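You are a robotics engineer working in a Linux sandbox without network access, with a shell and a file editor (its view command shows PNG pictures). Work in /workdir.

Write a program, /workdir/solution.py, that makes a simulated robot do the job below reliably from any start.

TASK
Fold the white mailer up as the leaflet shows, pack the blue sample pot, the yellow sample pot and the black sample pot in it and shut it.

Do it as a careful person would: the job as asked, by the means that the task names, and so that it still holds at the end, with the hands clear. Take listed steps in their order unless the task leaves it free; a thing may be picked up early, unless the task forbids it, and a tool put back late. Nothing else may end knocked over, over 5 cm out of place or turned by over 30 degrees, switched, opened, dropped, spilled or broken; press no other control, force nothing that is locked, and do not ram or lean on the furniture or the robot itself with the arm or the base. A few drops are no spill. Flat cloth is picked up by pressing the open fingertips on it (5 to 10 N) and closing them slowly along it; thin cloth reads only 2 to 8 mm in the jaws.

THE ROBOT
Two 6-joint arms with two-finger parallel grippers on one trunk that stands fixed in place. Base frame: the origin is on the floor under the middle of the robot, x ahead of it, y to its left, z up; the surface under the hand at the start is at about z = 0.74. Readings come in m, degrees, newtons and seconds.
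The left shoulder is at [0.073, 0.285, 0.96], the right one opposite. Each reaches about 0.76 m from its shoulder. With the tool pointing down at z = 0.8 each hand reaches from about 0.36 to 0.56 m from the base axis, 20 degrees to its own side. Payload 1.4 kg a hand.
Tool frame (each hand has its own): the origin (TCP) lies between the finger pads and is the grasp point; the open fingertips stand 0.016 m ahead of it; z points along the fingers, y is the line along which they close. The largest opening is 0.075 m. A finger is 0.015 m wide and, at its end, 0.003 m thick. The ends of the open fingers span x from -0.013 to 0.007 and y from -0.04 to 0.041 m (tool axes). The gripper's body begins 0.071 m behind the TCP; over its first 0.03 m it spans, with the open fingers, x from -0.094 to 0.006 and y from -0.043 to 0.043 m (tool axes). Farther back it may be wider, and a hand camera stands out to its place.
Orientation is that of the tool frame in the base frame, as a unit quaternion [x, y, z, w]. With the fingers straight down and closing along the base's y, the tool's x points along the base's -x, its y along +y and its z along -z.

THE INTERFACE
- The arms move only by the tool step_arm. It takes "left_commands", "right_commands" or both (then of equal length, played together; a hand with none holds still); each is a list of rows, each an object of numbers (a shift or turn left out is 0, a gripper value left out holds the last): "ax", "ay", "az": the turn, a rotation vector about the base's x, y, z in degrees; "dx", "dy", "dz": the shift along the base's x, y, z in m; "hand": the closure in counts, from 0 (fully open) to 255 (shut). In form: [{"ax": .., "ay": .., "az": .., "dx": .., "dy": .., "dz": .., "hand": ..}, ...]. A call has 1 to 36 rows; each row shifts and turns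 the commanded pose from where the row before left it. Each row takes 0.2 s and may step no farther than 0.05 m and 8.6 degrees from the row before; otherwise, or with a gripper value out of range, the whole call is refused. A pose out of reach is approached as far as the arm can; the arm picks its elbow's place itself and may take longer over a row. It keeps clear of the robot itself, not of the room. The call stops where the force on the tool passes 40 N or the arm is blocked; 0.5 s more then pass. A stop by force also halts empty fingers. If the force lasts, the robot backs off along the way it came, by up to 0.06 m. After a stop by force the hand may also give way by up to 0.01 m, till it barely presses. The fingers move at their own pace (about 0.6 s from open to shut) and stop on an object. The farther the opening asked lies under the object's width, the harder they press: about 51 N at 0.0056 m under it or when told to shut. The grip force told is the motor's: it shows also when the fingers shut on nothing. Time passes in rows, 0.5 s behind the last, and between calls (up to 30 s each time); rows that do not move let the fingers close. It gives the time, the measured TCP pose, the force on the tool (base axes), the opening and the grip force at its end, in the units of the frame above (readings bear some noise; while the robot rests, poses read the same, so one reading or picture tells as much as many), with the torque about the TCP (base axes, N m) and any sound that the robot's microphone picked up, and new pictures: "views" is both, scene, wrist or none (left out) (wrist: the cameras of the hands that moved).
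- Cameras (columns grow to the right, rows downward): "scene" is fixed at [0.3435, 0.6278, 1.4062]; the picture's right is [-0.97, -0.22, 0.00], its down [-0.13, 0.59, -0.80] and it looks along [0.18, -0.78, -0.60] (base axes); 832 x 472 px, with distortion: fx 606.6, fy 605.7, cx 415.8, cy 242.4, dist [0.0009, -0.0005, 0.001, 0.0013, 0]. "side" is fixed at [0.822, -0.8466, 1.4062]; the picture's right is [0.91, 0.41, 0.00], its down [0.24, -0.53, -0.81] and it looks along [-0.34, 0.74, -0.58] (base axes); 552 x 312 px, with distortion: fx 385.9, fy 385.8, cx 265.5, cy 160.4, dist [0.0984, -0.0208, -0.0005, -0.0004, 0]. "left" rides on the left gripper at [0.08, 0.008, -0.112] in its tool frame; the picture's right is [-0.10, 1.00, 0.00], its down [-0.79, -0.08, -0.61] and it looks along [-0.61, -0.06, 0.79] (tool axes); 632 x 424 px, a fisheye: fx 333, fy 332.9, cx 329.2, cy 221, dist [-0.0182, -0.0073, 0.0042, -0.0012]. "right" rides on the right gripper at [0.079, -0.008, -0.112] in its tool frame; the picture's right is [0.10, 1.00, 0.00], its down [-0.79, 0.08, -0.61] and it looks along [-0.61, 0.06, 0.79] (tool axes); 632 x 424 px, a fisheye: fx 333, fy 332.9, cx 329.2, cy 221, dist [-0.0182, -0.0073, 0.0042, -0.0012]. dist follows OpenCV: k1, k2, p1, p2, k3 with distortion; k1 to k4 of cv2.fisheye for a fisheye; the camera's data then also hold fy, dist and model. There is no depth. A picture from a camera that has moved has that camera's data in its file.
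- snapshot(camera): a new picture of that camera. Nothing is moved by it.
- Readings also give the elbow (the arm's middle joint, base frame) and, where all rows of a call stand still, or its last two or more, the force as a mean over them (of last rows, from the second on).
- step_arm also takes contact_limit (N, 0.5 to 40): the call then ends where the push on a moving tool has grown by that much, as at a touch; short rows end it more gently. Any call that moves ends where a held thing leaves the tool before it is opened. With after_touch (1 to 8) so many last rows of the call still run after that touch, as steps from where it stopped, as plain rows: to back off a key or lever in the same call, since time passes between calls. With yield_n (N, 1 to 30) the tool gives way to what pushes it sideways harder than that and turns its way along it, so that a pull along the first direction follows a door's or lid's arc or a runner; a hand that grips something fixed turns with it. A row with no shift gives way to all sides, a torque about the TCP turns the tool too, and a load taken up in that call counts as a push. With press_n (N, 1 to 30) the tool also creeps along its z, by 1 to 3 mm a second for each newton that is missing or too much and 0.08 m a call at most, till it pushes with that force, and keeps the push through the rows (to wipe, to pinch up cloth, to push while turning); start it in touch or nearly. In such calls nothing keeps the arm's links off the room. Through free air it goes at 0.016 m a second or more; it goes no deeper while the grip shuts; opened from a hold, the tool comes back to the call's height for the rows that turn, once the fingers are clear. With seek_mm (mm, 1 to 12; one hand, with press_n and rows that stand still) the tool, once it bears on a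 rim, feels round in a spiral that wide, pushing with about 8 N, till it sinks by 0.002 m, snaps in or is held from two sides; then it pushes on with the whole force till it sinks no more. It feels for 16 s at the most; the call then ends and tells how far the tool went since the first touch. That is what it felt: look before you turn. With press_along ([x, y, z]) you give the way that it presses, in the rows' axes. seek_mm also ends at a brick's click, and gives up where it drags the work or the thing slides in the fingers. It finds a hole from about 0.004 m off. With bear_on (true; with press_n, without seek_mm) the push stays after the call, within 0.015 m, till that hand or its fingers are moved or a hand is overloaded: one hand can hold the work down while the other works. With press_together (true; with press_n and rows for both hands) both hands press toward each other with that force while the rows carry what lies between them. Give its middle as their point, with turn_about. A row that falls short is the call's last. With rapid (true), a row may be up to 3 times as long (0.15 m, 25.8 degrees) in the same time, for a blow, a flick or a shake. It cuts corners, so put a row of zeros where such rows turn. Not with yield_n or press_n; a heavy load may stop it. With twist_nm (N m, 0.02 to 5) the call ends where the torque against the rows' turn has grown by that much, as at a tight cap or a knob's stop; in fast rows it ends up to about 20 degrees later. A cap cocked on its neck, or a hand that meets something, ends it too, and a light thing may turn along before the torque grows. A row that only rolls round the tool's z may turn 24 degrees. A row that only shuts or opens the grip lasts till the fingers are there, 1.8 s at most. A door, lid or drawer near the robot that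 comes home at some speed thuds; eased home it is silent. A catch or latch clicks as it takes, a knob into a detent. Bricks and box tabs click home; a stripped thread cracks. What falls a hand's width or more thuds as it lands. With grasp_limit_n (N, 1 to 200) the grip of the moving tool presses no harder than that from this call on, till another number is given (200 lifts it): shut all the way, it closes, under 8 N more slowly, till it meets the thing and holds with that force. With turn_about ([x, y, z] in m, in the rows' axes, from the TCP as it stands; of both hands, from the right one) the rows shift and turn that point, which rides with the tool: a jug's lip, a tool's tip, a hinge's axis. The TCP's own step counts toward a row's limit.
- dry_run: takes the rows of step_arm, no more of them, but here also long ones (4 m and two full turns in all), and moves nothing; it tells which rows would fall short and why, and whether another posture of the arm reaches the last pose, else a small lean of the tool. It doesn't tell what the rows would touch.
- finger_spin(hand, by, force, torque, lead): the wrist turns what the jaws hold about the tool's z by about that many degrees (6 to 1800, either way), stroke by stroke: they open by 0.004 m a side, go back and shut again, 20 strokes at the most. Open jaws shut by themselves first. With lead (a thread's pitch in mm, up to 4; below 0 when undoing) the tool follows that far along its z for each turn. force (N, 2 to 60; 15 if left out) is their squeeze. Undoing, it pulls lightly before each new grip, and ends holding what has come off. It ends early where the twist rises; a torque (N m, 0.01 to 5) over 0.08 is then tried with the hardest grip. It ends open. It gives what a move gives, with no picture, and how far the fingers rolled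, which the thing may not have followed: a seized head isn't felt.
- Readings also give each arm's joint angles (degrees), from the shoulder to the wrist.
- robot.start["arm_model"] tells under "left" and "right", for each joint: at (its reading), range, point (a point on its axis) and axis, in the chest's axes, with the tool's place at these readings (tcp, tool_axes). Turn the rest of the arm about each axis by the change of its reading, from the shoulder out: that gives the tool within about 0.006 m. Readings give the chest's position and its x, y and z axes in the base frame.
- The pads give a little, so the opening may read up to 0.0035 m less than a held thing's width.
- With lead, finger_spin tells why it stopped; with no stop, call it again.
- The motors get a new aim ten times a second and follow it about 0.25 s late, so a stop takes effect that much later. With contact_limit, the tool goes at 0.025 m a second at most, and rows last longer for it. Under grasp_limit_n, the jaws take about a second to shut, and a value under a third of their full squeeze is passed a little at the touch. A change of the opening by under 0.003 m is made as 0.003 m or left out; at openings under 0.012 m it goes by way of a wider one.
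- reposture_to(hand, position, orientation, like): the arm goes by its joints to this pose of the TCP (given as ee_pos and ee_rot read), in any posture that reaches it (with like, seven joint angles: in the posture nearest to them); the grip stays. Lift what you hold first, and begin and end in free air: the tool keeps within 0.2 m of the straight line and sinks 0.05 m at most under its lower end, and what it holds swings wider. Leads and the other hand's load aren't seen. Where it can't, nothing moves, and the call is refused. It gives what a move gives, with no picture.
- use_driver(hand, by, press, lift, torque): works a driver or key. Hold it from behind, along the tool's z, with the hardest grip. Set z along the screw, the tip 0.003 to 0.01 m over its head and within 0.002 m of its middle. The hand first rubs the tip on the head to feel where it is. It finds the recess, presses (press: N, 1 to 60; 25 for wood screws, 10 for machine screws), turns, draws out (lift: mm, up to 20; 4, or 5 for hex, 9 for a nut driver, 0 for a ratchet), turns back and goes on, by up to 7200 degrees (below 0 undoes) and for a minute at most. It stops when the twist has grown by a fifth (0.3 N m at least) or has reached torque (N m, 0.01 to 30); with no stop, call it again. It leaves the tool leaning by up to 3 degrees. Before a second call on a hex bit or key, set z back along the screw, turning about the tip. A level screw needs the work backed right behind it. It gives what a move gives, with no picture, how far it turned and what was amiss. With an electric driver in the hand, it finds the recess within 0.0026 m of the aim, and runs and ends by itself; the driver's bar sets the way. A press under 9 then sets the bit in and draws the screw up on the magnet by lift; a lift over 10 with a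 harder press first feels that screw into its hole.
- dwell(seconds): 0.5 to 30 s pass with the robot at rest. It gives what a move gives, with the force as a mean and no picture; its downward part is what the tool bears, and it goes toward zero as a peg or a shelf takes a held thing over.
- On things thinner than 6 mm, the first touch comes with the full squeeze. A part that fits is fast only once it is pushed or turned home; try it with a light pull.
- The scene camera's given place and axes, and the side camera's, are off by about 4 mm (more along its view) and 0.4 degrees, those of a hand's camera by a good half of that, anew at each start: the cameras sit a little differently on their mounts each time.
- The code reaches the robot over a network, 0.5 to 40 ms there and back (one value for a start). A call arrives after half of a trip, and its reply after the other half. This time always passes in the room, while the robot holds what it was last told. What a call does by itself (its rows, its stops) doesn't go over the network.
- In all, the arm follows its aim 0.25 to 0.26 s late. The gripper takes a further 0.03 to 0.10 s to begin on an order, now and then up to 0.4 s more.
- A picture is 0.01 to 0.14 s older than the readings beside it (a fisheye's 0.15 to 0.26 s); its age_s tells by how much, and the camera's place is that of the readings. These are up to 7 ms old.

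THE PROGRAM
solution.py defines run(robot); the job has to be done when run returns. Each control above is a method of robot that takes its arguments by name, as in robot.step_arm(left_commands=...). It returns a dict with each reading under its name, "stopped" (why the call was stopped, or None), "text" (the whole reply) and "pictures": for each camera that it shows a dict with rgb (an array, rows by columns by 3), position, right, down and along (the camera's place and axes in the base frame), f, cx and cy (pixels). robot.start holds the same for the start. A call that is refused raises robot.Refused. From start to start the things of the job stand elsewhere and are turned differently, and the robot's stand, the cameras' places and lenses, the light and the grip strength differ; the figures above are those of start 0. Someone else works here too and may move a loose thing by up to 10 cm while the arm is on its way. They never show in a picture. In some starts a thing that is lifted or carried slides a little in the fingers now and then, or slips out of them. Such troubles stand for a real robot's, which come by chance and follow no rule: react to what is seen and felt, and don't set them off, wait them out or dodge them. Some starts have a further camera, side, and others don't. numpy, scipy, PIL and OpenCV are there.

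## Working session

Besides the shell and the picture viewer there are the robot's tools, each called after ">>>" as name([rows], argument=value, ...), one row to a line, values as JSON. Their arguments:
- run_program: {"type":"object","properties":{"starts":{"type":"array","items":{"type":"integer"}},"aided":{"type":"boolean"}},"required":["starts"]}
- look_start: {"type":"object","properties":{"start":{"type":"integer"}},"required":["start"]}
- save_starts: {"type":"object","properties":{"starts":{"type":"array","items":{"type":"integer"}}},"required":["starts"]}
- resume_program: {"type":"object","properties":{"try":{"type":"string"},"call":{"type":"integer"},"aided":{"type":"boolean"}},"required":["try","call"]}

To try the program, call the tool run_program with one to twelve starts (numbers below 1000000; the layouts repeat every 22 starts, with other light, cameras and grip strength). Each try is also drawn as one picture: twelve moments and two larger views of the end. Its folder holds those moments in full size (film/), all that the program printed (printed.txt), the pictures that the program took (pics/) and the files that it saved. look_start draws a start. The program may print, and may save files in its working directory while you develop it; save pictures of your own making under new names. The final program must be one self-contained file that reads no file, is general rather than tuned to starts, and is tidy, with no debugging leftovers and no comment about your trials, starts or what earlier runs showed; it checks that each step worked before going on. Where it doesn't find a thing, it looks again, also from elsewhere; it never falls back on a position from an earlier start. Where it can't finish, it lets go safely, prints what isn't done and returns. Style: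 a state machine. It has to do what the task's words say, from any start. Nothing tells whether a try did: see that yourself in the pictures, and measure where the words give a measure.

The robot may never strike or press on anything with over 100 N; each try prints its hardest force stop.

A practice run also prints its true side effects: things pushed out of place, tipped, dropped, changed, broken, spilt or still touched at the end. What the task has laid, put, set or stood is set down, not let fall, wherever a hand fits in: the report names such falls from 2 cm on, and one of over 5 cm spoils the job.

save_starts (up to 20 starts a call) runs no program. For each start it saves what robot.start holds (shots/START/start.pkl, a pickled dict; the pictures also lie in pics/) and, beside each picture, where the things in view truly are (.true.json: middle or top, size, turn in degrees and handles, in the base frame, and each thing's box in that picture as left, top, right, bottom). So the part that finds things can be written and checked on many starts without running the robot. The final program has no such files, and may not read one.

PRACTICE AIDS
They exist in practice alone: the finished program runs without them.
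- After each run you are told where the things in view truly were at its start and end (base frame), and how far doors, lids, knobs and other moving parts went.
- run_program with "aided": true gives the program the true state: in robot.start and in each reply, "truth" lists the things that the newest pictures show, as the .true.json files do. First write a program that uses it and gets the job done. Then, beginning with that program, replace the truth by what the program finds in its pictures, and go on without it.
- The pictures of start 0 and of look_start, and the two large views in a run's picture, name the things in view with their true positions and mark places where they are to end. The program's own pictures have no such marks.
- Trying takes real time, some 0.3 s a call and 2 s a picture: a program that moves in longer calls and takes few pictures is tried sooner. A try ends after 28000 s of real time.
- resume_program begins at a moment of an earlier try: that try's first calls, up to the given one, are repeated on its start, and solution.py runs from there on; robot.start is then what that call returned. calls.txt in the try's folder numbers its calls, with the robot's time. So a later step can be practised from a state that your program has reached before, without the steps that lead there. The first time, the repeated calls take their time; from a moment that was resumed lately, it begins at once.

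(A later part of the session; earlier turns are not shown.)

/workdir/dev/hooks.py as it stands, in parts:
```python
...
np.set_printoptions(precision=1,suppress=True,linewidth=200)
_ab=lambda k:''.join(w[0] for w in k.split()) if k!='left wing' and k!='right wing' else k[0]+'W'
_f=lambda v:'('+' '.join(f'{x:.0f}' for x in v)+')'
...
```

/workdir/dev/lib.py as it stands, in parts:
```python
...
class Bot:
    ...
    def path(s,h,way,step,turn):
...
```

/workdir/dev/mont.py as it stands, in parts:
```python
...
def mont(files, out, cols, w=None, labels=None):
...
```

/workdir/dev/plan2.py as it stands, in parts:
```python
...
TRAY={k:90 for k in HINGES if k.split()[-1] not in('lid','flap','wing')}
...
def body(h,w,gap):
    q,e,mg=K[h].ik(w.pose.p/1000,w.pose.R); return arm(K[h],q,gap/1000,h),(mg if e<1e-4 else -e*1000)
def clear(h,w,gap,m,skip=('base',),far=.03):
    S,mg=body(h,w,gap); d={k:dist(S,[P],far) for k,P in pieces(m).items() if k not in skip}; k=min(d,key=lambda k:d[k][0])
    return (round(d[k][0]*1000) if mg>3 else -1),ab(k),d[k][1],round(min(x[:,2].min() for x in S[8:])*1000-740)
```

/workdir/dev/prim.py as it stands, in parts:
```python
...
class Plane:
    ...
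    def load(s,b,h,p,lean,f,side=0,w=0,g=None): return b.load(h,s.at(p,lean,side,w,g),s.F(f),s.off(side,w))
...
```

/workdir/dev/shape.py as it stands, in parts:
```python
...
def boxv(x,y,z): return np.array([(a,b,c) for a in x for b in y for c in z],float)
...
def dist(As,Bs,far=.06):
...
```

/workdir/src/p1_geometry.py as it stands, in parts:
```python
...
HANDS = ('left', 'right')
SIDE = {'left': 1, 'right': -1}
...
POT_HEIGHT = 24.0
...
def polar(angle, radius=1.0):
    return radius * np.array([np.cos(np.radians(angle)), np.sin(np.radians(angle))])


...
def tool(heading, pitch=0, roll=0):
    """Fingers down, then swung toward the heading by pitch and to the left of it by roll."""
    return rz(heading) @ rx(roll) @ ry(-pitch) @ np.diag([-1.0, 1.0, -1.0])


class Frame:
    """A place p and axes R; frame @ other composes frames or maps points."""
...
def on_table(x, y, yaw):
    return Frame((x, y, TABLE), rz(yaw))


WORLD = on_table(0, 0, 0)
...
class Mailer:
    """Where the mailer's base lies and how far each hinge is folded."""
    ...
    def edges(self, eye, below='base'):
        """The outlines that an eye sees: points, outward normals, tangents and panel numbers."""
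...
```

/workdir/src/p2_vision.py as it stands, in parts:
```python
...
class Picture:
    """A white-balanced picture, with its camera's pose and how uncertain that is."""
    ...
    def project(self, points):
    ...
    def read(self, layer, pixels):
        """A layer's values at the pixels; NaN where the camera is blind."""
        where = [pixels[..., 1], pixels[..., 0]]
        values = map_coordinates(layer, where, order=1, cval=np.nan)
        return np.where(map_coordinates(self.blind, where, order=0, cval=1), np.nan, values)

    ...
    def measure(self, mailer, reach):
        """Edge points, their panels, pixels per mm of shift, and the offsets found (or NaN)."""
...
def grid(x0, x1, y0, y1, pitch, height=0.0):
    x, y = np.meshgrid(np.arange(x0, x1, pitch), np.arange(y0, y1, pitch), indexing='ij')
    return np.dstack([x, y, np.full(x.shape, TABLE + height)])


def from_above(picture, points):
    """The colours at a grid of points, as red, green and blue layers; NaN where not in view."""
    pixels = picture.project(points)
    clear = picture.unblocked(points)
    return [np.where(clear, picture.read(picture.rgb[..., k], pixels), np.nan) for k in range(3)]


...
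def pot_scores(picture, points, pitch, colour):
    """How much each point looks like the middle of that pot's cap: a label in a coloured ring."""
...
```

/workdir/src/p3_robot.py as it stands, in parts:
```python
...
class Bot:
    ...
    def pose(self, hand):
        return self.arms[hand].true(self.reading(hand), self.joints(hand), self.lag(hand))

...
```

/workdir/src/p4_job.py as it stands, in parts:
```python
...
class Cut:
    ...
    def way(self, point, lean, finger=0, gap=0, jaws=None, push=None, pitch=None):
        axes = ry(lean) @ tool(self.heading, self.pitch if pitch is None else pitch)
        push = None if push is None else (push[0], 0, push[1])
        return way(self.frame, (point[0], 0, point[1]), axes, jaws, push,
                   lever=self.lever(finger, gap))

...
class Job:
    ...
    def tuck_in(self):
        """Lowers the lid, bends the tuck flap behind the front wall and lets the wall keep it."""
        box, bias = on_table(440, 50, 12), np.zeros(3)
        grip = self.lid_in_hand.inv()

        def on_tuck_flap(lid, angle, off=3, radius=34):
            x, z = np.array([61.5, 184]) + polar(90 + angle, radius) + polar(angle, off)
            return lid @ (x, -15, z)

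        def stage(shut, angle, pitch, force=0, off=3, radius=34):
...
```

```bash
cd /workdir; grep -v '^   #' runs/080_start1/log.txt; echo; grep -v '^   #' runs/080_start4/log.txt
```

```text
#0 t=0 real=0 == survey right
#2 t=1 real=5 == calibrate right
  cal 8/1.2 2/0.6 3/0.5 4/0.2 2/0.2 3/0.3 1/0.1 1/0.2 1/0.0 1/0.2 0/0.1 2/0.2 1/0.1 2/0.1 5/0.9 5/1.3 3/0.5 0/0.2 4/0.4 1/0.1 1/0.2 1/0.2 1/0.2 0/0.1 1/0.1 1/0.1 0/0.0
  gauge (0 -4)
#62 t=90 real=90 == clear_pots right
  #74 pots far 805.0 blue(557 366)err(1 -2) yellow(566 -141)err(-0 -2) black(450 -160)err(-24 38)
#81 t=114 real=117 == clear_pots right
  #93 pots far 805.0 blue(557 366)err(1 -2) yellow(531 -420)err(-1 4) black(472 -182)err(-3 16)
#100 t=135 real=144 == clear_pots right
  #112 pots far 805.0 blue(557 366)err(1 -2) yellow(529 -421)err(-3 3) black(445 -368)err(-2 55)
#121 t=158 real=171 == clear_pots right
  #133 pots far 805.0 blue(557 366)err(1 -2) yellow(530 -422)err(-2 2) black(446 -379)err(-1 56)
#142 t=182 real=201 == clear_pots right
  #154 pots far 805.0 blue(557 366)err(1 -2) yellow(532 -421)err(-0 3) black(446 -368)err(0 55)
#163 t=205 real=230 == clear_pots right
  #175 pots far 805.0 blue(557 366)err(1 -2) yellow(529 -420)err(-2 4) black(454 -389)err(1 57)
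#184 t=228 real=260 == clear_pots right
  #196 pots far 805.0 blue(557 366)err(1 -2) yellow(530 -424)err(-2 -0) black(434 -380)err(-10 53)
#205 t=252 real=288 == clear_pots right
  #217 pots far 805.0 blue(557 366)err(1 -2) yellow(527 -426)err(-5 -2) black(448 -366)err(1 58)
STUCK clear_pots it kept failing
#232 t=282 real=320 end

#0 t=0 real=0 == survey right
#2 t=2 real=5 == calibrate right
  cal 8/1.7 1/0.1 3/0.6 1/0.3 1/0.3 3/0.4 2/0.2 1/0.2 2/0.2 0/0.1 0/0.1 1/0.1 2/0.0 0/0.2 8/2.1 1/0.3 4/0.7 7/0.4 3/0.3 2/0.3 0/0.2 2/0.2 2/0.3 1/0.2 0/0.1 2/0.2 1/0.1 1/0.2
  gauge (1 8)
#62 t=92 real=89 == clear_pots right
  #74 pots far 830.0 blue(577 378)err(-0 -2) yellow(457 -340)err(2 5) black(512 -252)err(-3 3)
#81 t=114 real=115 == clear_pots right
  #93 pots far 830.0 blue(577 378)err(-0 -2) yellow(530 -417)err(4 4) black(511 -252)err(-3 3)
#100 t=136 real=140 == clear_pots right
  #112 pots far 830.0 blue(577 378)err(-0 -2) yellow(530 -417)err(3 4) black(429 -374)err(-18 54)
clear_pots: the black pot is not where it was seen
#120 t=156 real=165 == clear_pots right
  #128 pots far 830.0 blue(577 378)err(-0 -2) yellow(530 -419)err(4 2) black(450 -425)err(2 2)
#128 t=160 real=174 == turn_blank right
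  #131 look (427 -13 -15) moved(-1 -0 0) sup 0.97/2 err[ 0.7  0.1 -0. ] 
#137 t=177 real=197 == turn_blank right
  #141 look (406 50 -69) moved(40 6 21) sup 0.92/3 err[ 0.2 -0.2  0.2] 
#147 t=193 real=214 == turn_blank right
  #150 look (395 79 -85) moved(11 -5 5) sup 0.88/2 err[-0.3  1.   0.1] 
#150 t=195 real=218 == raise_front_wall left
  #153 look (395 80 -85) moved(-1 -0 0) sup 0.87/2 err[0.5 1.3 0. ] fw 1/0
  #162 look (394 83 -85) moved(-3 -1 0) sup 0.95/2 err[ 0.6  1.  -0.1] fw 12/12
  #171 look (394 84 -85) moved(-1 0 -0) sup 0.95/2 err[0.8 1.  0. ] fw 22/21
  #183 look (402 90 -84) moved(-5 8 1) sup 0.81/2 err[ 0.4  1.1 -0.1] fw 51/85 lfe 1/-8 rfe 0/-8
raise_front_wall: the flap is not in the jaws
#193 t=279 real=305 == raise_front_wall left
  #196 look (402 83 -83) moved(6 -1 1) sup 0.87/2 err[0.3 2.3 0. ] fw 48/85 lfe 1/-8 rfe 0/-8
raise_front_wall: the flap is not in the jaws
#206 t=299 real=318 == raise_front_wall left
  #209 look (402 80 -83) moved(4 -0 1) sup 0.86/2 err[ 1.5  2.8 -0.3] fw 48/85 lfe 1/-8 rfe 0/-8
raise_front_wall: the flap is not in the jaws
#219 t=319 real=335 == raise_front_wall left
  #222 look (404 75 -83) moved(5 1 0) sup 0.87/2 err[0.3 1.4 0.3] fw 48/85 lfe 1/-8 rfe 0/-8
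raise_front_wall: the flap is not in the jaws
#232 t=339 real=348 == raise_front_wall left
  #235 look (404 71 -82) moved(4 0 0) sup 0.88/2 err[0.7 1.8 0. ] fw 48/85 lfe 1/-8 rfe 0/-8
raise_front_wall: the flap is not in the jaws
#245 t=359 real=362 == raise_front_wall left
  #248 look (405 67 -82) moved(4 -0 0) sup 0.87/2 err[ 0.6  1.6 -0. ] fw 54/85 lfe 1/-8 rfe 0/-8
raise_front_wall: the flap is not in the jaws
#258 t=379 real=375 == raise_front_wall left
  #261 look (406 59 -81) moved(8 0 1) sup 0.87/2 err[-0.4  1.3  0.2] fw 57/85 lfe 1/-8 rfe 0/-8
raise_front_wall: the flap is not in the jaws
#271 t=399 real=388 == raise_front_wall left
  #274 look (407 51 -80) moved(8 -0 1) sup 0.89/2 err[1.1 2.  0.1] fw 57/85 lfe 1/-8 rfe 0/-8
raise_front_wall: the flap is not in the jaws
STUCK raise_front_wall it kept failing
#290 t=424 real=406 end
```

```bash
cd /workdir; cat dev/mont.py; sed -n 1,45p dev/tv.py; cat dev/ed.py
```

```text
import sys, cv2, numpy as np
def mont(files, out, cols, w=None, labels=None):
    ims=[cv2.imread(f) if isinstance(f,str) else f for f in files]
    h0,w0=ims[0].shape[:2]
    w=w or w0; h=int(h0*w/w0)
    rows=(len(ims)+cols-1)//cols
    M=np.zeros((rows*h,cols*w,3),np.uint8)
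    for i,im in enumerate(ims):
        if im is None: continue
        s=min(w/im.shape[1],h/im.shape[0])
        im=cv2.resize(im,(int(im.shape[1]*s),int(im.shape[0]*s)),interpolation=cv2.INTER_AREA if s<1 else cv2.INTER_CUBIC)
        if labels: cv2.putText(im,str(labels[i]),(4,16),0,0.5,(0,255,255),1,cv2.LINE_AA)
        M[i//cols*h:i//cols*h+im.shape[0],i%cols*w:i%cols*w+im.shape[1]]=im
    cv2.imwrite(out,M)
import sys,pickle,glob,json,time
import numpy as np
exec(open('/workdir/src/p1_geometry.py').read()+open('/workdir/src/p2_vision.py').read())
np.set_printoptions(precision=2,suppress=True,linewidth=200)
sys.path.insert(0,'/workdir/dev')
from mont import mont
def true_mailer(T,old=None):
    T={t['name'].replace('white mailer','').strip().replace('lid wing','wing'):t for t in T}
    if '' not in T: return None
    m=T['']; c=np.array(m['centre'][:2]); a0=np.radians(m['yaw']+90); z=0
    for k,v in {'back wall':(61.5,0),'front wall':(-61.5,0),'left outer wall':(0,93.2),'right outer wall':(0,-93.2)}.items():
        if k in T: z+=complex(*(np.array(T[k]['pivot'][:2])-c))*np.conj(complex(*v))
    a=a0+0.5*np.angle(z*np.exp(-1j*a0)) if z else a0
    return Mailer(on_table(*c*1000,np.degrees(a)),dict(old or {})|{k:T[k]['now'] for k in HINGES if k in T})
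def cam(c): return Frame(np.array(c['position'])*1000,Rotation.from_matrix(np.array([c['right'],c['down'],c['along']]).T).as_matrix())
def overlay(p,m,reach=2):
    im=p.lens['rgb'][...,::-1].copy(); im[p.blind>0]//=2; P,pan,g,f=p.measure(m,reach)
    for q,x in zip(p.project(P),f): cv2.circle(im,tuple((q*16).astype(int)),16,(0,255,0) if abs(x)<1.5 else (0,0,255),-1,cv2.LINE_AA,4)
    return im
def diff(a,b): d=(b.pose.inv()@a.pose); return np.r_[d.p[:2],d.yaw]
if __name__=='__main__':
    ims=[]
    for i in range(24):
        s=pickle.load(open(f'/workdir/shots/{i}/start.pkl','rb')); T=[t for f in glob.glob(f'/workdir/shots/{i}/pics/*.true.json') for t in json.load(open(f))['things']]
        M=true_mailer(T); c=s['pictures']['scene']; t=time.time()
        p=Picture(c,cam(c),cam(c).p,np.diag([4,4,4,.007,.007,.007])**2,[])
        m=search([p],Mailer(on_table(440,30,0)),240,180,16); d0=diff(m,M); t1=time.time()-t
        m,_,_=refine([p],m,[30,30,.1,.001,.001,.2],{},(16,10,6,4,2,2)); print(i,d0,diff(m,M),np.array(support([p],m)),round(t1,1),round(time.time()-t-t1,2))
        ims.append(overlay(p,m))
    mont(ims[:6],'/workdir/dev/m1.png',2,832)
class Ed:
    def __init__(s,f='p4_job'): s.f=f'/workdir/src/{f}.py'; s.s=open(s.f).read()
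    def __enter__(s): return s
    def __exit__(s,t,*a):
        if t is None: open(s.f,'w').write(s.s)
    def r(s,a,b,n=1):
        assert s.s.count(a)==n,(s.s.count(a),a); s.s=s.s.replace(a,b)
    def span(s,name):
        import re
        m=re.search(rf'^( *)def {name}\(',s.s,re.M); i=m.start(); ind=len(m[1])
        e=re.search(rf'\n\n+ {{0,{ind}}}[^ \n]',s.s[i:]); return i,(i+e.start()+1 if e else len(s.s))
    def d(s,name,text):
        i,j=s.span(name); s.s=s.s[:i]+text.lstrip('\n')+s.s[j:] if text else s.s[:i]+s.s[j+1:]
    def before(s,name,text):
        i,j=s.span(name); s.s=s.s[:i]+text.lstrip('\n')+'\n'+s.s[i:]
    def between(s,a,b,text):
        assert s.s.count(a)==1,(s.s.count(a),a); i=s.s.index(a); j=s.s.index(b,i); s.s=s.s[:i]+text+s.s[j:]
```

```bash
cd /workdir; cat > dev/sv.py <<'E'
"sv.py RUN n0[-n1] ... [-t true|fit|model|none] : montage of saved shots"
import sys,pickle,glob
import numpy as np
exec(open('/workdir/src/p1_geometry.py').read()+open('/workdir/src/p2_vision.py').read())
np.set_printoptions(precision=1,suppress=True,linewidth=200)
sys.path.insert(0,'/workdir/dev')
from mont import mont
def rundir(r):
    n,_,s=r.partition('/'); return sorted(glob.glob(f'/workdir/runs/{int(n):03d}_start{s or "*"}'))[-1]
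def shots(r): return pickle.load(open(rundir(r)+'/shots2.pkl','rb'))
def pic(s):
    L=dict(s['lens'],rgb=cv2.imdecode(s['lens']['rgb'],1)); return Picture(L,Frame(*s['pose']),s['pivot'],s['spread'],s['obstacles'])
def ml(t): return t and Mailer(Frame(t[0],t[1]),t[2])
def overlay(p,m,reach=2):
    im=p.lens['rgb'][...,::-1].copy()
    if m is None: return im
    P,pan,g,f=p.measure(m,reach)
    for q,x in zip(p.project(P),f): cv2.circle(im,tuple((q*16).astype(int)),16,(0,255,0) if abs(x)<1.5 else (0,0,255),-1,cv2.LINE_AA,4)
    return im
if __name__=='__main__':
    import argparse
    a=argparse.ArgumentParser(); a.add_argument('run'); a.add_argument('ns',nargs='*'); a.add_argument('-t',default='none'); a.add_argument('-c',type=int,default=2); a.add_argument('-w',type=int,default=632); a.add_argument('-k',default=''); a.add_argument('-z',default='')
    a=a.parse_args(); S=shots(a.run); R=[[int(v) for v in (n.split('-')*2)[:2]] for n in a.ns]
    ims=[];lab=[]
    for i,s in enumerate(S):
        if any(l<=s['n']<=h for l,h in R) and (not a.k or s['cam'] in a.k.split(',')):
            p=pic(s); m=None
            if a.t=='fit': m=ml(next((x['fit'] for x in S[i:i+10] if 'fit' in x),None))
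            elif a.t!='none': m=ml(s[a.t])
            im=overlay(p,m)
            if a.z:
                M=ml(s['model']); z=[float(v) for v in a.z.split(',')]; c=p.project(M.pose@np.array(z[:3])); w=z[3]
                im=cv2.getRectSubPix(im,(int(w),int(w*.7)),tuple(map(float,c)))
            ims.append(im); lab.append(f"{s['n']} {s['cam']}")
    print(lab); mont(ims,'/workdir/dev/m1.png',a.c,a.w,lab)
E
python3 dev/sv.py 80/4 181-183 -t fit; cp dev/m1.png dev/m2.png;  python3 dev/sv.py 80/1 102-112 -c 3 -w 520
```

```text
['182 left', '183 right']
['102 left', '103 right', '104 scene', '106 left', '107 right', '108 scene', '110 left', '111 right', '112 scene']
```

View /workdir/dev/m2.png

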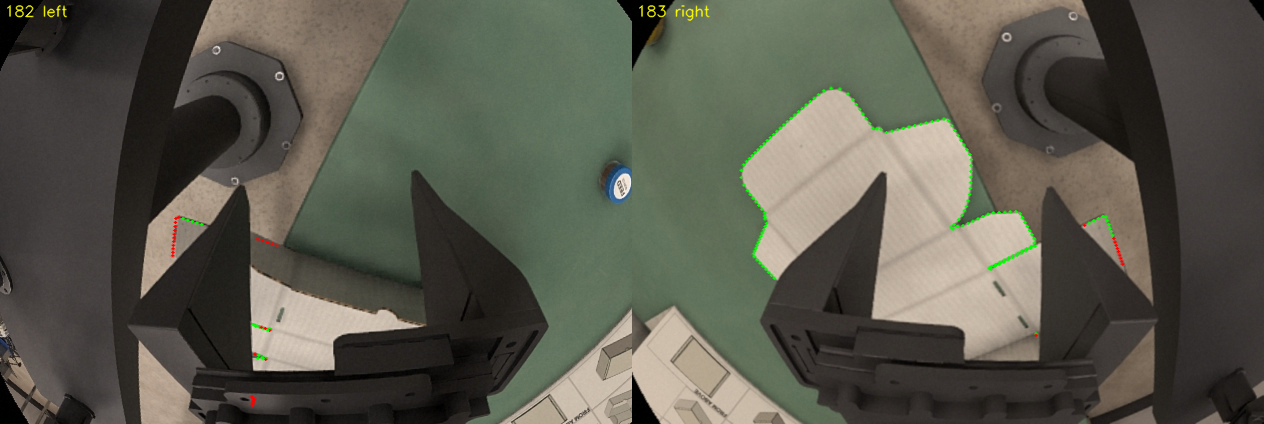

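View /workdir/dev/m1.png

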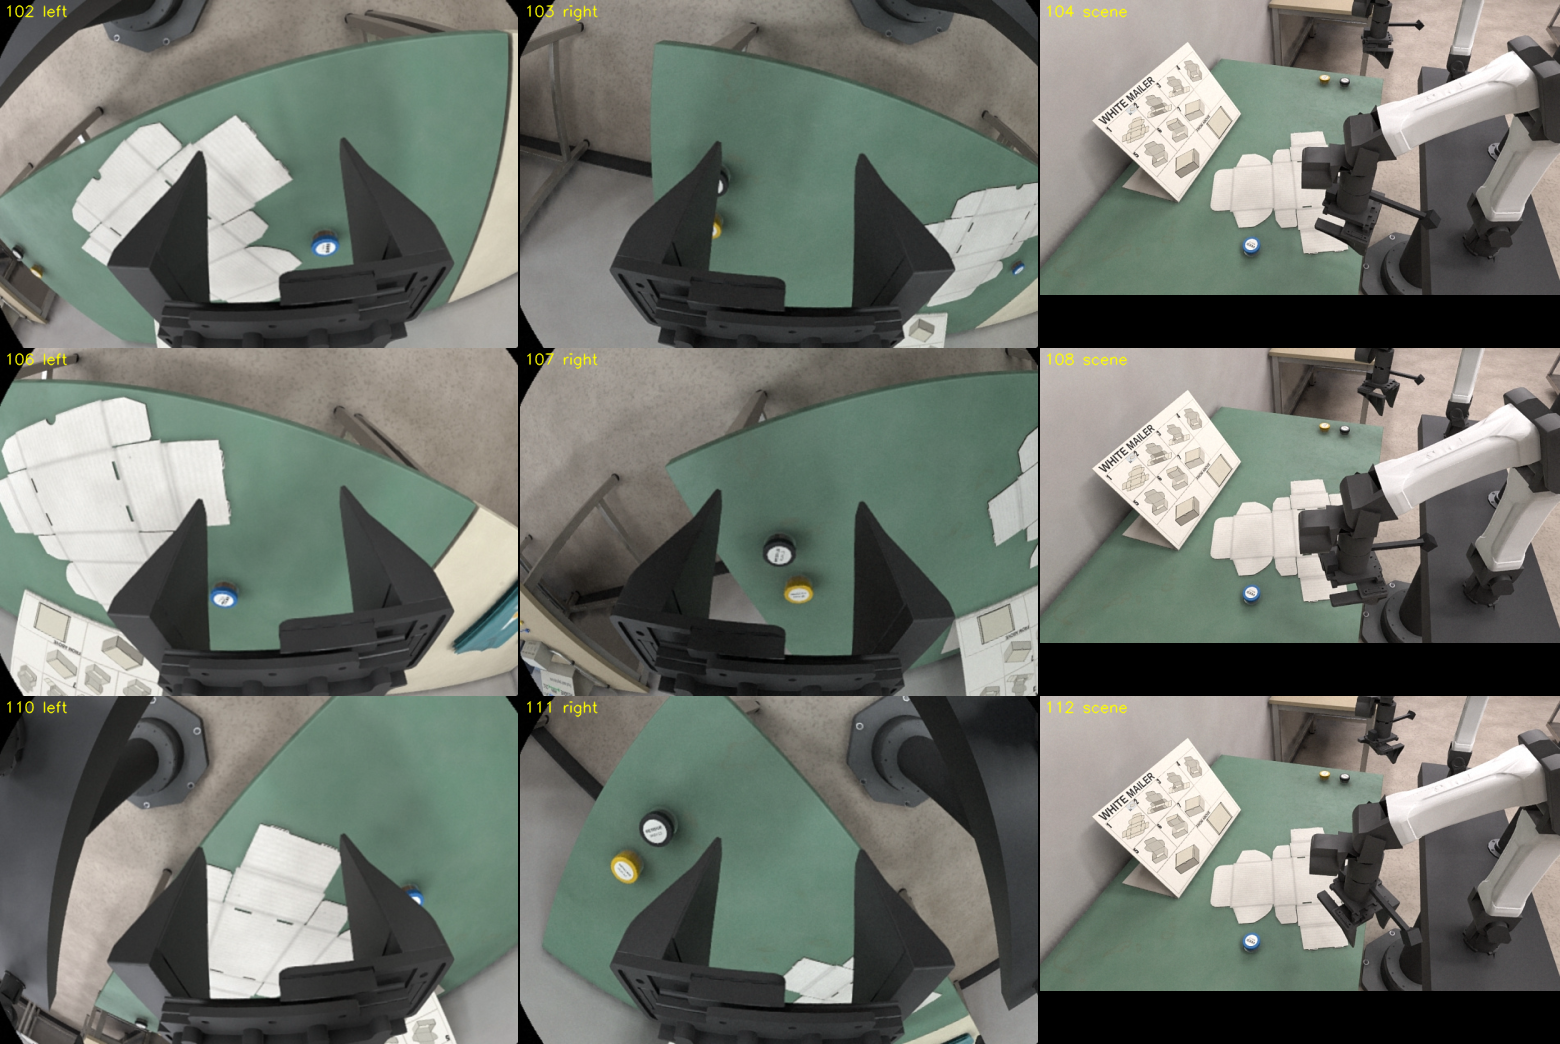

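```bash
cd /workdir; cat > dev/t1.py <<'E'
import sys; sys.path.insert(0,'/workdir/dev')
from sv import *
S=shots('80/1'); pts=grid(150,850,-650,650,2.5,POT_HEIGHT); ims=[]
for s in S:
    if 102<=s['n']<=112:
        p=pic(s); sc=pot_scores(p,pts,2.5,'black'); k=sc.argmax(); print(s['n'],s['cam'],round(sc.max(),2),pts.reshape(-1,3)[k],np.array(s['pots']['black sample pot'])*1000)
        if s['cam']=='right' or s['n']==104:
            q=grid(350,600,-520,-270,1,POT_HEIGHT); im=np.nan_to_num(np.dstack(from_above(p,q)[::-1])); ims.append(np.uint8(np.clip(im*220,0,255)))
mont(ims,'dev/m1.png',4,350)
E
python3 dev/t1.py
```

```text
102 left 0.23 [ 450. -360.  764.] [ 443. -419.  752.]
103 right 0.19 [ 150. -235.  764.] [ 443. -419.  752.]
104 scene 0.22 [390.  277.5 764. ] [ 443. -419.  752.]
106 left 0.09 [545. 370. 764.] [ 443. -419.  752.]
107 right 0.69 [ 445.  -422.5  764. ] [ 443. -419.  752.]
108 scene 0.23 [452.5 200.  764. ] [ 443. -419.  752.]
110 left 0.23 [ 422.5 -367.5  764. ] [ 443. -419.  752.]
111 right 0.47 [ 445. -420.  764.] [ 443. -419.  752.]
112 scene 0.29 [225.  232.5 764. ] [ 443. -419.  752.]
```

View /workdir/dev/m1.png

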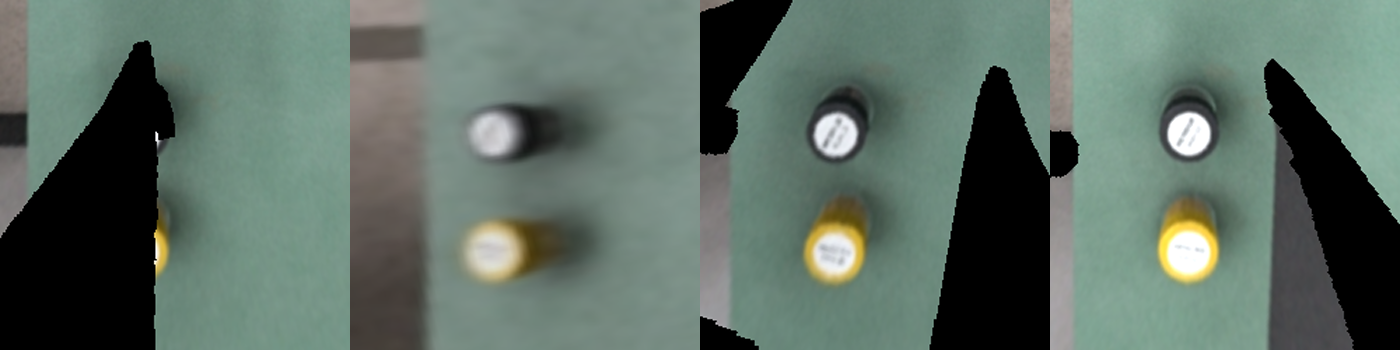

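```bash
cd /workdir; cat dev/fake2.py; cat dev/plan2.py
```

```text
"offline reach and collision check of solution.py: fake2.py START [states to list touches for]"
import sys; sys.path.insert(0,'/workdir/dev')
import lib, json, glob, os, pickle, numpy as np
from shape import arm,dist,boxv
from scipy.spatial.transform import Rotation as Rot
BODY=[boxv((-.2,.13),(-.42,.42),(.82,.92))]
G={}; exec(compile(open('/workdir/solution.py').read(),'solution.py','exec'),G); globals().update({k:v for k,v in G.items() if not k.startswith('__')})
SHOW=sys.argv[2].split(',') if len(sys.argv)>2 else []
class Fake:
    Refused=ValueError
    def __init__(s,i):
        s.start=pickle.load(open(f'/workdir/shots/{i}/start.pkl','rb')); T={}
        for f in glob.glob(f'/workdir/shots/{i}/pics/*.true.json'):
            for t in json.load(open(f))['things']: T[t['name']]=t
        s.T=T; s.r=dict(s.start); s.k={h:lib.Kin(s.start,h) for h in HANDS}; s.n=0; s.t=0
    def step_arm(s,**kw):
        s.n+=1; r=s.r=dict(s.r,stopped=None,text=''); bad={}; hit={}; j=_D['job']
        P={h:[np.array(r[h+'_ee_pos']),Rot.from_quat(r[h+'_ee_rot']).as_matrix(),np.radians(np.array(r[h+'_joint angles'])[lib.J])] for h in s.k}
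        n=max(len(kw.get(h+'_commands',[])) for h in s.k); s.t+=.5+.2*n; r['time_s']=s.t
        def low(k,v,lim,*a):
            if v<lim and v<bad.get(k,(99,))[0]: bad[k]=(round(v),)+a
        if j.state in SHOW: Pn={k:(F@np.array([(x,y,z) for z in(0,3) for x,y in PANELS[k].outline]))/1000 for k,F in j.mailer.frames().items()}
        for i in range(n):
            for h in s.k:
                rows=kw.get(h+'_commands')
                if not rows: continue
                row=rows[i]; p,R,q=P[h]; d=np.array([row.get(k,0) for k in('dx','dy','dz')]); w=np.array([row.get(k,0) for k in('ax','ay','az')])
                if np.linalg.norm(d)>.05 or np.linalg.norm(w)>8.6: bad['step']=(0,d,w)
                p=p+d; R=lib.rv(np.radians(w))@R
                if 'hand' in row: r[h+'_gripper_width']=max(.075*(1-row['hand']/255),.041 if kw.get('grasp_limit_n')==25 else .002)
                q,e,m=s.k[h].ik(p,R,q); P[h]=[p,R,q]; low('reach '+h,m-e*1000,3,i,np.degrees(q).round(),p.round(3))
            if i%2==(n-1)%2 or j.state in SHOW:
                S={h:arm(s.k[h],P[h][2],r[h+'_gripper_width'],h) for h in s.k}
                for h in S:
                    low('body '+h,dist(S[h][:13],BODY,.02)[0]*1000,10,i)
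                    low('table '+h,min(x[:,2].min() for x in S[h][8:])*1000-740,-11 if 'ear' in j.state or 'front' in j.state else 15,i)
                    if j.state in SHOW and h+'_commands' in kw:
                        for k in Pn:
                            d=dist(S[h],[Pn[k]],.006)
                            if d[1] is not None: e=hit.setdefault(h[0]+':'+_ab(k),[i,set(),9]); e[1].add(d[1]); e[2]=min(e[2],d[0]*1000)
                d=dist(*S.values(),.02); low('hh',d[0]*1000,10,i,d[1:])
        for h in s.k:
            p,R,q=P[h]; r[h+'_ee_pos']=p; r[h+'_ee_rot']=Rot.from_matrix(R).as_quat(); r[h+'_joint angles']=np.insert(np.degrees(q),2,0)
        if j.state=='roll_side': r['text']='heard: click'
        f=sys._getframe()
        while f and not(f.f_code.co_filename=='solution.py' and f.f_code.co_qualname.startswith('Job.') and f.f_code.co_name!='carry'): f=f.f_back
        w=f'#{s.n}/{n} {j.state[:9]}.{f.f_code.co_name}:{f.f_lineno}'
        if hit: print(w,*[f'{k}@{v[0]}{sorted(v[1])}{v[2]:.0f}' for k,v in hit.items()],file=sys.stderr)
        if bad: print(w,bad,file=sys.stderr)
        return r
    def snapshot(s,camera): s.n+=1; return s.start
    def dwell(s,seconds): s.n+=1; s.t+=seconds; return s.r
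os.makedirs('/tmp/fake',exist_ok=True); os.chdir('/tmp/fake')
F=Fake(int(sys.argv[1])); m=F.T['white mailer']; M0=Mailer(on_table(*np.array(m['centre'][:2])*1000,m['yaw']+90))
pots={c:np.array(F.T[c+' sample pot']['centre'][:2])*1000 for c in POTS}; inbox=[]
G['search']=lambda p,m,*a:M0
G['refine']=lambda p,m,*a:(m,np.zeros((1,6)),[np.eye(6)*1e-6]); G['scan']=lambda p,m,*a:m; G['support']=lambda *a:(1,999)
def fp(pics,c,pts,pitch,allowed=True):
    if pts.shape[0]<80: return pots[c],float(c in inbox)
    F.c=c; return pots[c],1.
G['find_pot']=fp
oc=Job.carry
def carry(s,h,*w):
    oc(s,h,*w); pots[F.c]=(s.bot.pose(h)@GRASP)[:2]
    if s.state=='pack_pots' and F.c not in inbox: inbox.append(F.c)
Job.carry=carry
ot=Table.__init__
def ti(s,p,m,k): ot(s,[Picture(c,Frame(np.array(c['position'])*1000,np.array([c['right'],c['down'],c['along']]).T),0,0,[]) for c in F.start['pictures'].values()],m,pots.values()); s.far=max(s.far,660)
Table.__init__=ti
so=sys.stdout; G['run'](F); L=open('log.txt').read()
if 'Traceback' in L: print(L[L.index('Traceback'):])
import sys; sys.path.insert(0,'/workdir/dev')
import lib,pickle,numpy as np,glob
from shape import arm,dist,boxv
exec(''.join(open(f).read() for f in sorted(glob.glob('/workdir/src/p*.py'))))
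st=pickle.load(open('/workdir/shots/4/start.pkl','rb')); K={h:lib.Kin(st,h) for h in HANDS}
TRAY={k:90 for k in HINGES if k.split()[-1] not in('lid','flap','wing')}
ab=lambda k:''.join(w[0] for w in k.split())
def pieces(m): return {k:(F@np.array([(x,y,z) for z in(0,3) for x,y in PANELS[k].outline]))/1000 for k,F in m.frames().items()}
def body(h,w,gap):
    q,e,mg=K[h].ik(w.pose.p/1000,w.pose.R); return arm(K[h],q,gap/1000,h),(mg if e<1e-4 else -e*1000)
def clear(h,w,gap,m,skip=('base',),far=.03):
    S,mg=body(h,w,gap); d={k:dist(S,[P],far) for k,P in pieces(m).items() if k not in skip}; k=min(d,key=lambda k:d[k][0])
    return (round(d[k][0]*1000) if mg>3 else -1),ab(k),d[k][1],round(min(x[:,2].min() for x in S[8:])*1000-740)
```

```bash
cd /workdir; cat > dev/t2.py <<'E'
import sys; sys.path.insert(0,'/workdir/dev')
from plan2 import *
import sv
BODY=[boxv((-.2,.13),(-.42,.42),(.82,.92))]
S=sv.shots('80/1'); s=[x for x in S if x['n']==102][0]; p=sv.pic(s)
CAM=Frame((80,8,-112),np.array([[-.1,1,0],[-.79,-.08,-.61],[-.61,-.06,.79]]).T); CAM.R=Rotation.from_matrix(CAM.R).as_matrix()
cases={'fw':(Mailer(on_table(395,80,-85),{'front wall':85}),'front wall'),
 'fw0':(Mailer(on_table(395,-80,85),{'front wall':85}),'front wall'),
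 'be':(Mailer(on_table(380,75,0),{'front wall':85,'left back ear':80}),'left back ear'),
 'be2':(Mailer(on_table(345,-90,0),{'front wall':85,'right back ear':80}),'right back ear'),
 'tray':(Mailer(on_table(370,0,0),TRAY),'base'),
 'wing':(Mailer(on_table(370,0,0),TRAY),'left wing'),
 'shut':(Mailer(on_table(440,50,12),TRAY|{'lid':90,'tuck flap':90,'left wing':90,'right wing':90}),'lid')}
for head,pitch,d,z in ((60,-10,220,140),(60,28,170,190),(60,20,170,170),(75,28,170,190),(75,20,170,170),(75,30,190,160),(90,25,170,170),(45,25,190,190)):
  print(head,pitch,d,z)
  for n,(M,hg) in cases.items():
    o=[];B=[]
    for h in HANDS:
        m=SIDE[h]; c=M.pose.p[:2]; pl=c-polar(-m*head,d); w=way(WORLD,(*pl,z),tool(-m*head,pitch))
        p.pose=w.pose@CAM; E=M.edges(p.pose.p,hg)[0]; v=np.isfinite(p.read(p.white,p.project(E)))
        b,mg=body(h,w,75); B.append(b)
        o.append(f'{v.sum():3d}/{len(v):3d} mg{mg:3.0f} cl{clear(h,w,75,M,far=.08)[0]:3d} b{dist(b[:13],BODY,.08)[0]*1000:3.0f}')
    print('   ',f'{n:5s}',*o,'hh',round(dist(*B,.1)[0]*1000))
E
python3 dev/t2.py
```

```text
60 -10 220 140
    fw     67/132 mg 26 cl 80 b 80   0/ 96 mg 19 cl 80 b 80 hh 100
    fw0     2/ 96 mg 19 cl 80 b 80  77/132 mg 26 cl 80 b 80 hh 100
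    be      0/ 40 mg 26 cl 80 b 80   0/ 29 mg 20 cl 80 b 80 hh 100
    be2     0/ 29 mg 21 cl 80 b 59   0/ 40 mg 27 cl 80 b 59 hh 100
    tray  271/575 mg 24 cl 63 b 80 224/563 mg 24 cl 63 b 80 hh 88
    wing    1/ 32 mg 24 cl 63 b 80   0/ 32 mg 24 cl 63 b 80 hh 88
    shut    2/ 81 mg 23 cl 80 b 80   7/ 82 mg 18 cl 80 b 80 hh 100
60 28 170 190
    fw    132/132 mg 37 cl 80 b 80  93/ 96 mg 49 cl 80 b 80 hh 100
    fw0    96/ 96 mg 49 cl 80 b 80 132/132 mg 37 cl 80 b 80 hh 100
    be     40/ 40 mg 37 cl 80 b 80  29/ 29 mg 49 cl 80 b 80 hh 100
    be2    29/ 29 mg 49 cl 80 b 80  40/ 40 mg 33 cl 80 b 80 hh 100
    tray  532/577 mg 44 cl 80 b 80 525/573 mg 44 cl 80 b 80 hh 100
    wing   25/ 32 mg 44 cl 80 b 80  32/ 32 mg 44 cl 80 b 80 hh 100
    shut   82/ 82 mg 41 cl 80 b 80  79/ 85 mg 47 cl 80 b 80 hh 100
60 20 170 170
    fw    124/132 mg 38 cl 80 b 80  87/ 96 mg 44 cl 80 b 80 hh 100
    fw0    88/ 96 mg 44 cl 80 b 80 123/132 mg 38 cl 80 b 80 hh 100
    be     40/ 40 mg 37 cl 80 b 80  29/ 29 mg 44 cl 80 b 80 hh 100
    be2    29/ 29 mg 45 cl 80 b 78  40/ 40 mg 34 cl 80 b 78 hh 100
    tray  495/576 mg 42 cl 80 b 80 432/575 mg 42 cl 80 b 80 hh 100
    wing   21/ 32 mg 42 cl 80 b 80  20/ 32 mg 42 cl 80 b 80 hh 100
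    shut   73/ 81 mg 39 cl 80 b 80  72/ 83 mg 42 cl 80 b 80 hh 100
75 28 170 190
    fw    132/132 mg 29 cl 80 b 80  92/ 96 mg 42 cl 80 b 80 hh 100
    fw0    80/ 96 mg 42 cl 80 b 80 132/132 mg 29 cl 80 b 80 hh 100
    be     40/ 40 mg 30 cl 80 b 80  29/ 29 mg 43 cl 80 b 80 hh 100
    be2    29/ 29 mg 45 cl 80 b 80  40/ 40 mg 27 cl 80 b 80 hh 100
    tray  481/526 mg 38 cl 80 b 80 506/527 mg 38 cl 80 b 80 hh 100
    wing   25/ 32 mg 38 cl 80 b 80  32/ 32 mg 38 cl 80 b 80 hh 100
    shut  143/143 mg 31 cl 80 b 80  81/ 83 mg 38 cl 80 b 80 hh 100
75 20 170 170
    fw    129/132 mg 32 cl 80 b 80  82/ 96 mg 38 cl 80 b 80 hh 100
    fw0    69/ 96 mg 38 cl 80 b 80 129/132 mg 32 cl 80 b 80 hh 100
    be     40/ 40 mg 32 cl 80 b 80  29/ 29 mg 39 cl 80 b 80 hh 100
    be2    29/ 29 mg 41 cl 80 b 80  40/ 40 mg 31 cl 80 b 80 hh 100
    tray  450/521 mg 37 cl 69 b 80 473/525 mg 37 cl 69 b 80 hh 100
    wing   21/ 32 mg 37 cl 69 b 80  32/ 32 mg 37 cl 69 b 80 hh 100
    shut  144/144 mg 32 cl 80 b 80  76/ 83 mg 35 cl 80 b 80 hh 100
75 30 190 160
    fw    132/132 mg 35 cl 80 b 80  88/ 96 mg 50 cl 80 b 80 hh 100
    fw0    76/ 96 mg 50 cl 80 b 80 132/132 mg 35 cl 80 b 80 hh 100
    be     40/ 40 mg 35 cl 80 b 80  29/ 29 mg 51 cl 80 b 80 hh 100
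    be2    29/ 29 mg 49 cl 80 b 80  40/ 40 mg 32 cl 80 b 80 hh 100
    tray  484/540 mg 44 cl 80 b 80 504/531 mg 44 cl 80 b 80 hh 100
    wing   18/ 32 mg 44 cl 80 b 80  32/ 32 mg 44 cl 80 b 80 hh 100
    shut  141/141 mg 37 cl 80 b 80  80/ 81 mg 46 cl 80 b 80 hh 100
90 25 170 170
    fw    132/132 mg 23 cl 80 b 80  66/ 96 mg 33 cl 80 b 80 hh 100
    fw0    63/ 96 mg 33 cl 80 b 80 132/132 mg 23 cl 80 b 80 hh 100
    be     40/ 40 mg 25 cl 80 b 80  29/ 29 mg 34 cl 80 b 80 hh 100
    be2    16/ 29 mg 38 cl 80 b 80  40/ 40 mg 25 cl 80 b 80 hh 100
    tray  468/527 mg 31 cl 39 b 80 490/527 mg 31 cl 39 b 80 hh 100
    wing   17/ 32 mg 31 cl 39 b 80  32/ 32 mg 31 cl 39 b 80 hh 100
    shut  109/109 mg 22 cl 80 b 80  82/ 82 mg 27 cl 80 b 80 hh 100
45 25 190 190
    fw    123/132 mg 38 cl 80 b 80  90/ 96 mg 46 cl 80 b 80 hh 100
    fw0    94/ 96 mg 46 cl 80 b 80 116/132 mg 38 cl 80 b 80 hh 100
    be     40/ 40 mg 37 cl 80 b 77  29/ 29 mg 46 cl 80 b 77 hh 100
    be2    29/ 29 mg 45 cl 80 b 47  40/ 40 mg 31 cl 80 b 47 hh 100
    tray  445/513 mg 42 cl 80 b 69 414/505 mg 42 cl 80 b 69 hh 100
    wing   20/ 32 mg 42 cl 80 b 69  32/ 32 mg 42 cl 80 b 69 hh 100
    shut   79/ 83 mg 43 cl 80 b 80 113/126 mg 46 cl 80 b 80 hh 100
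```

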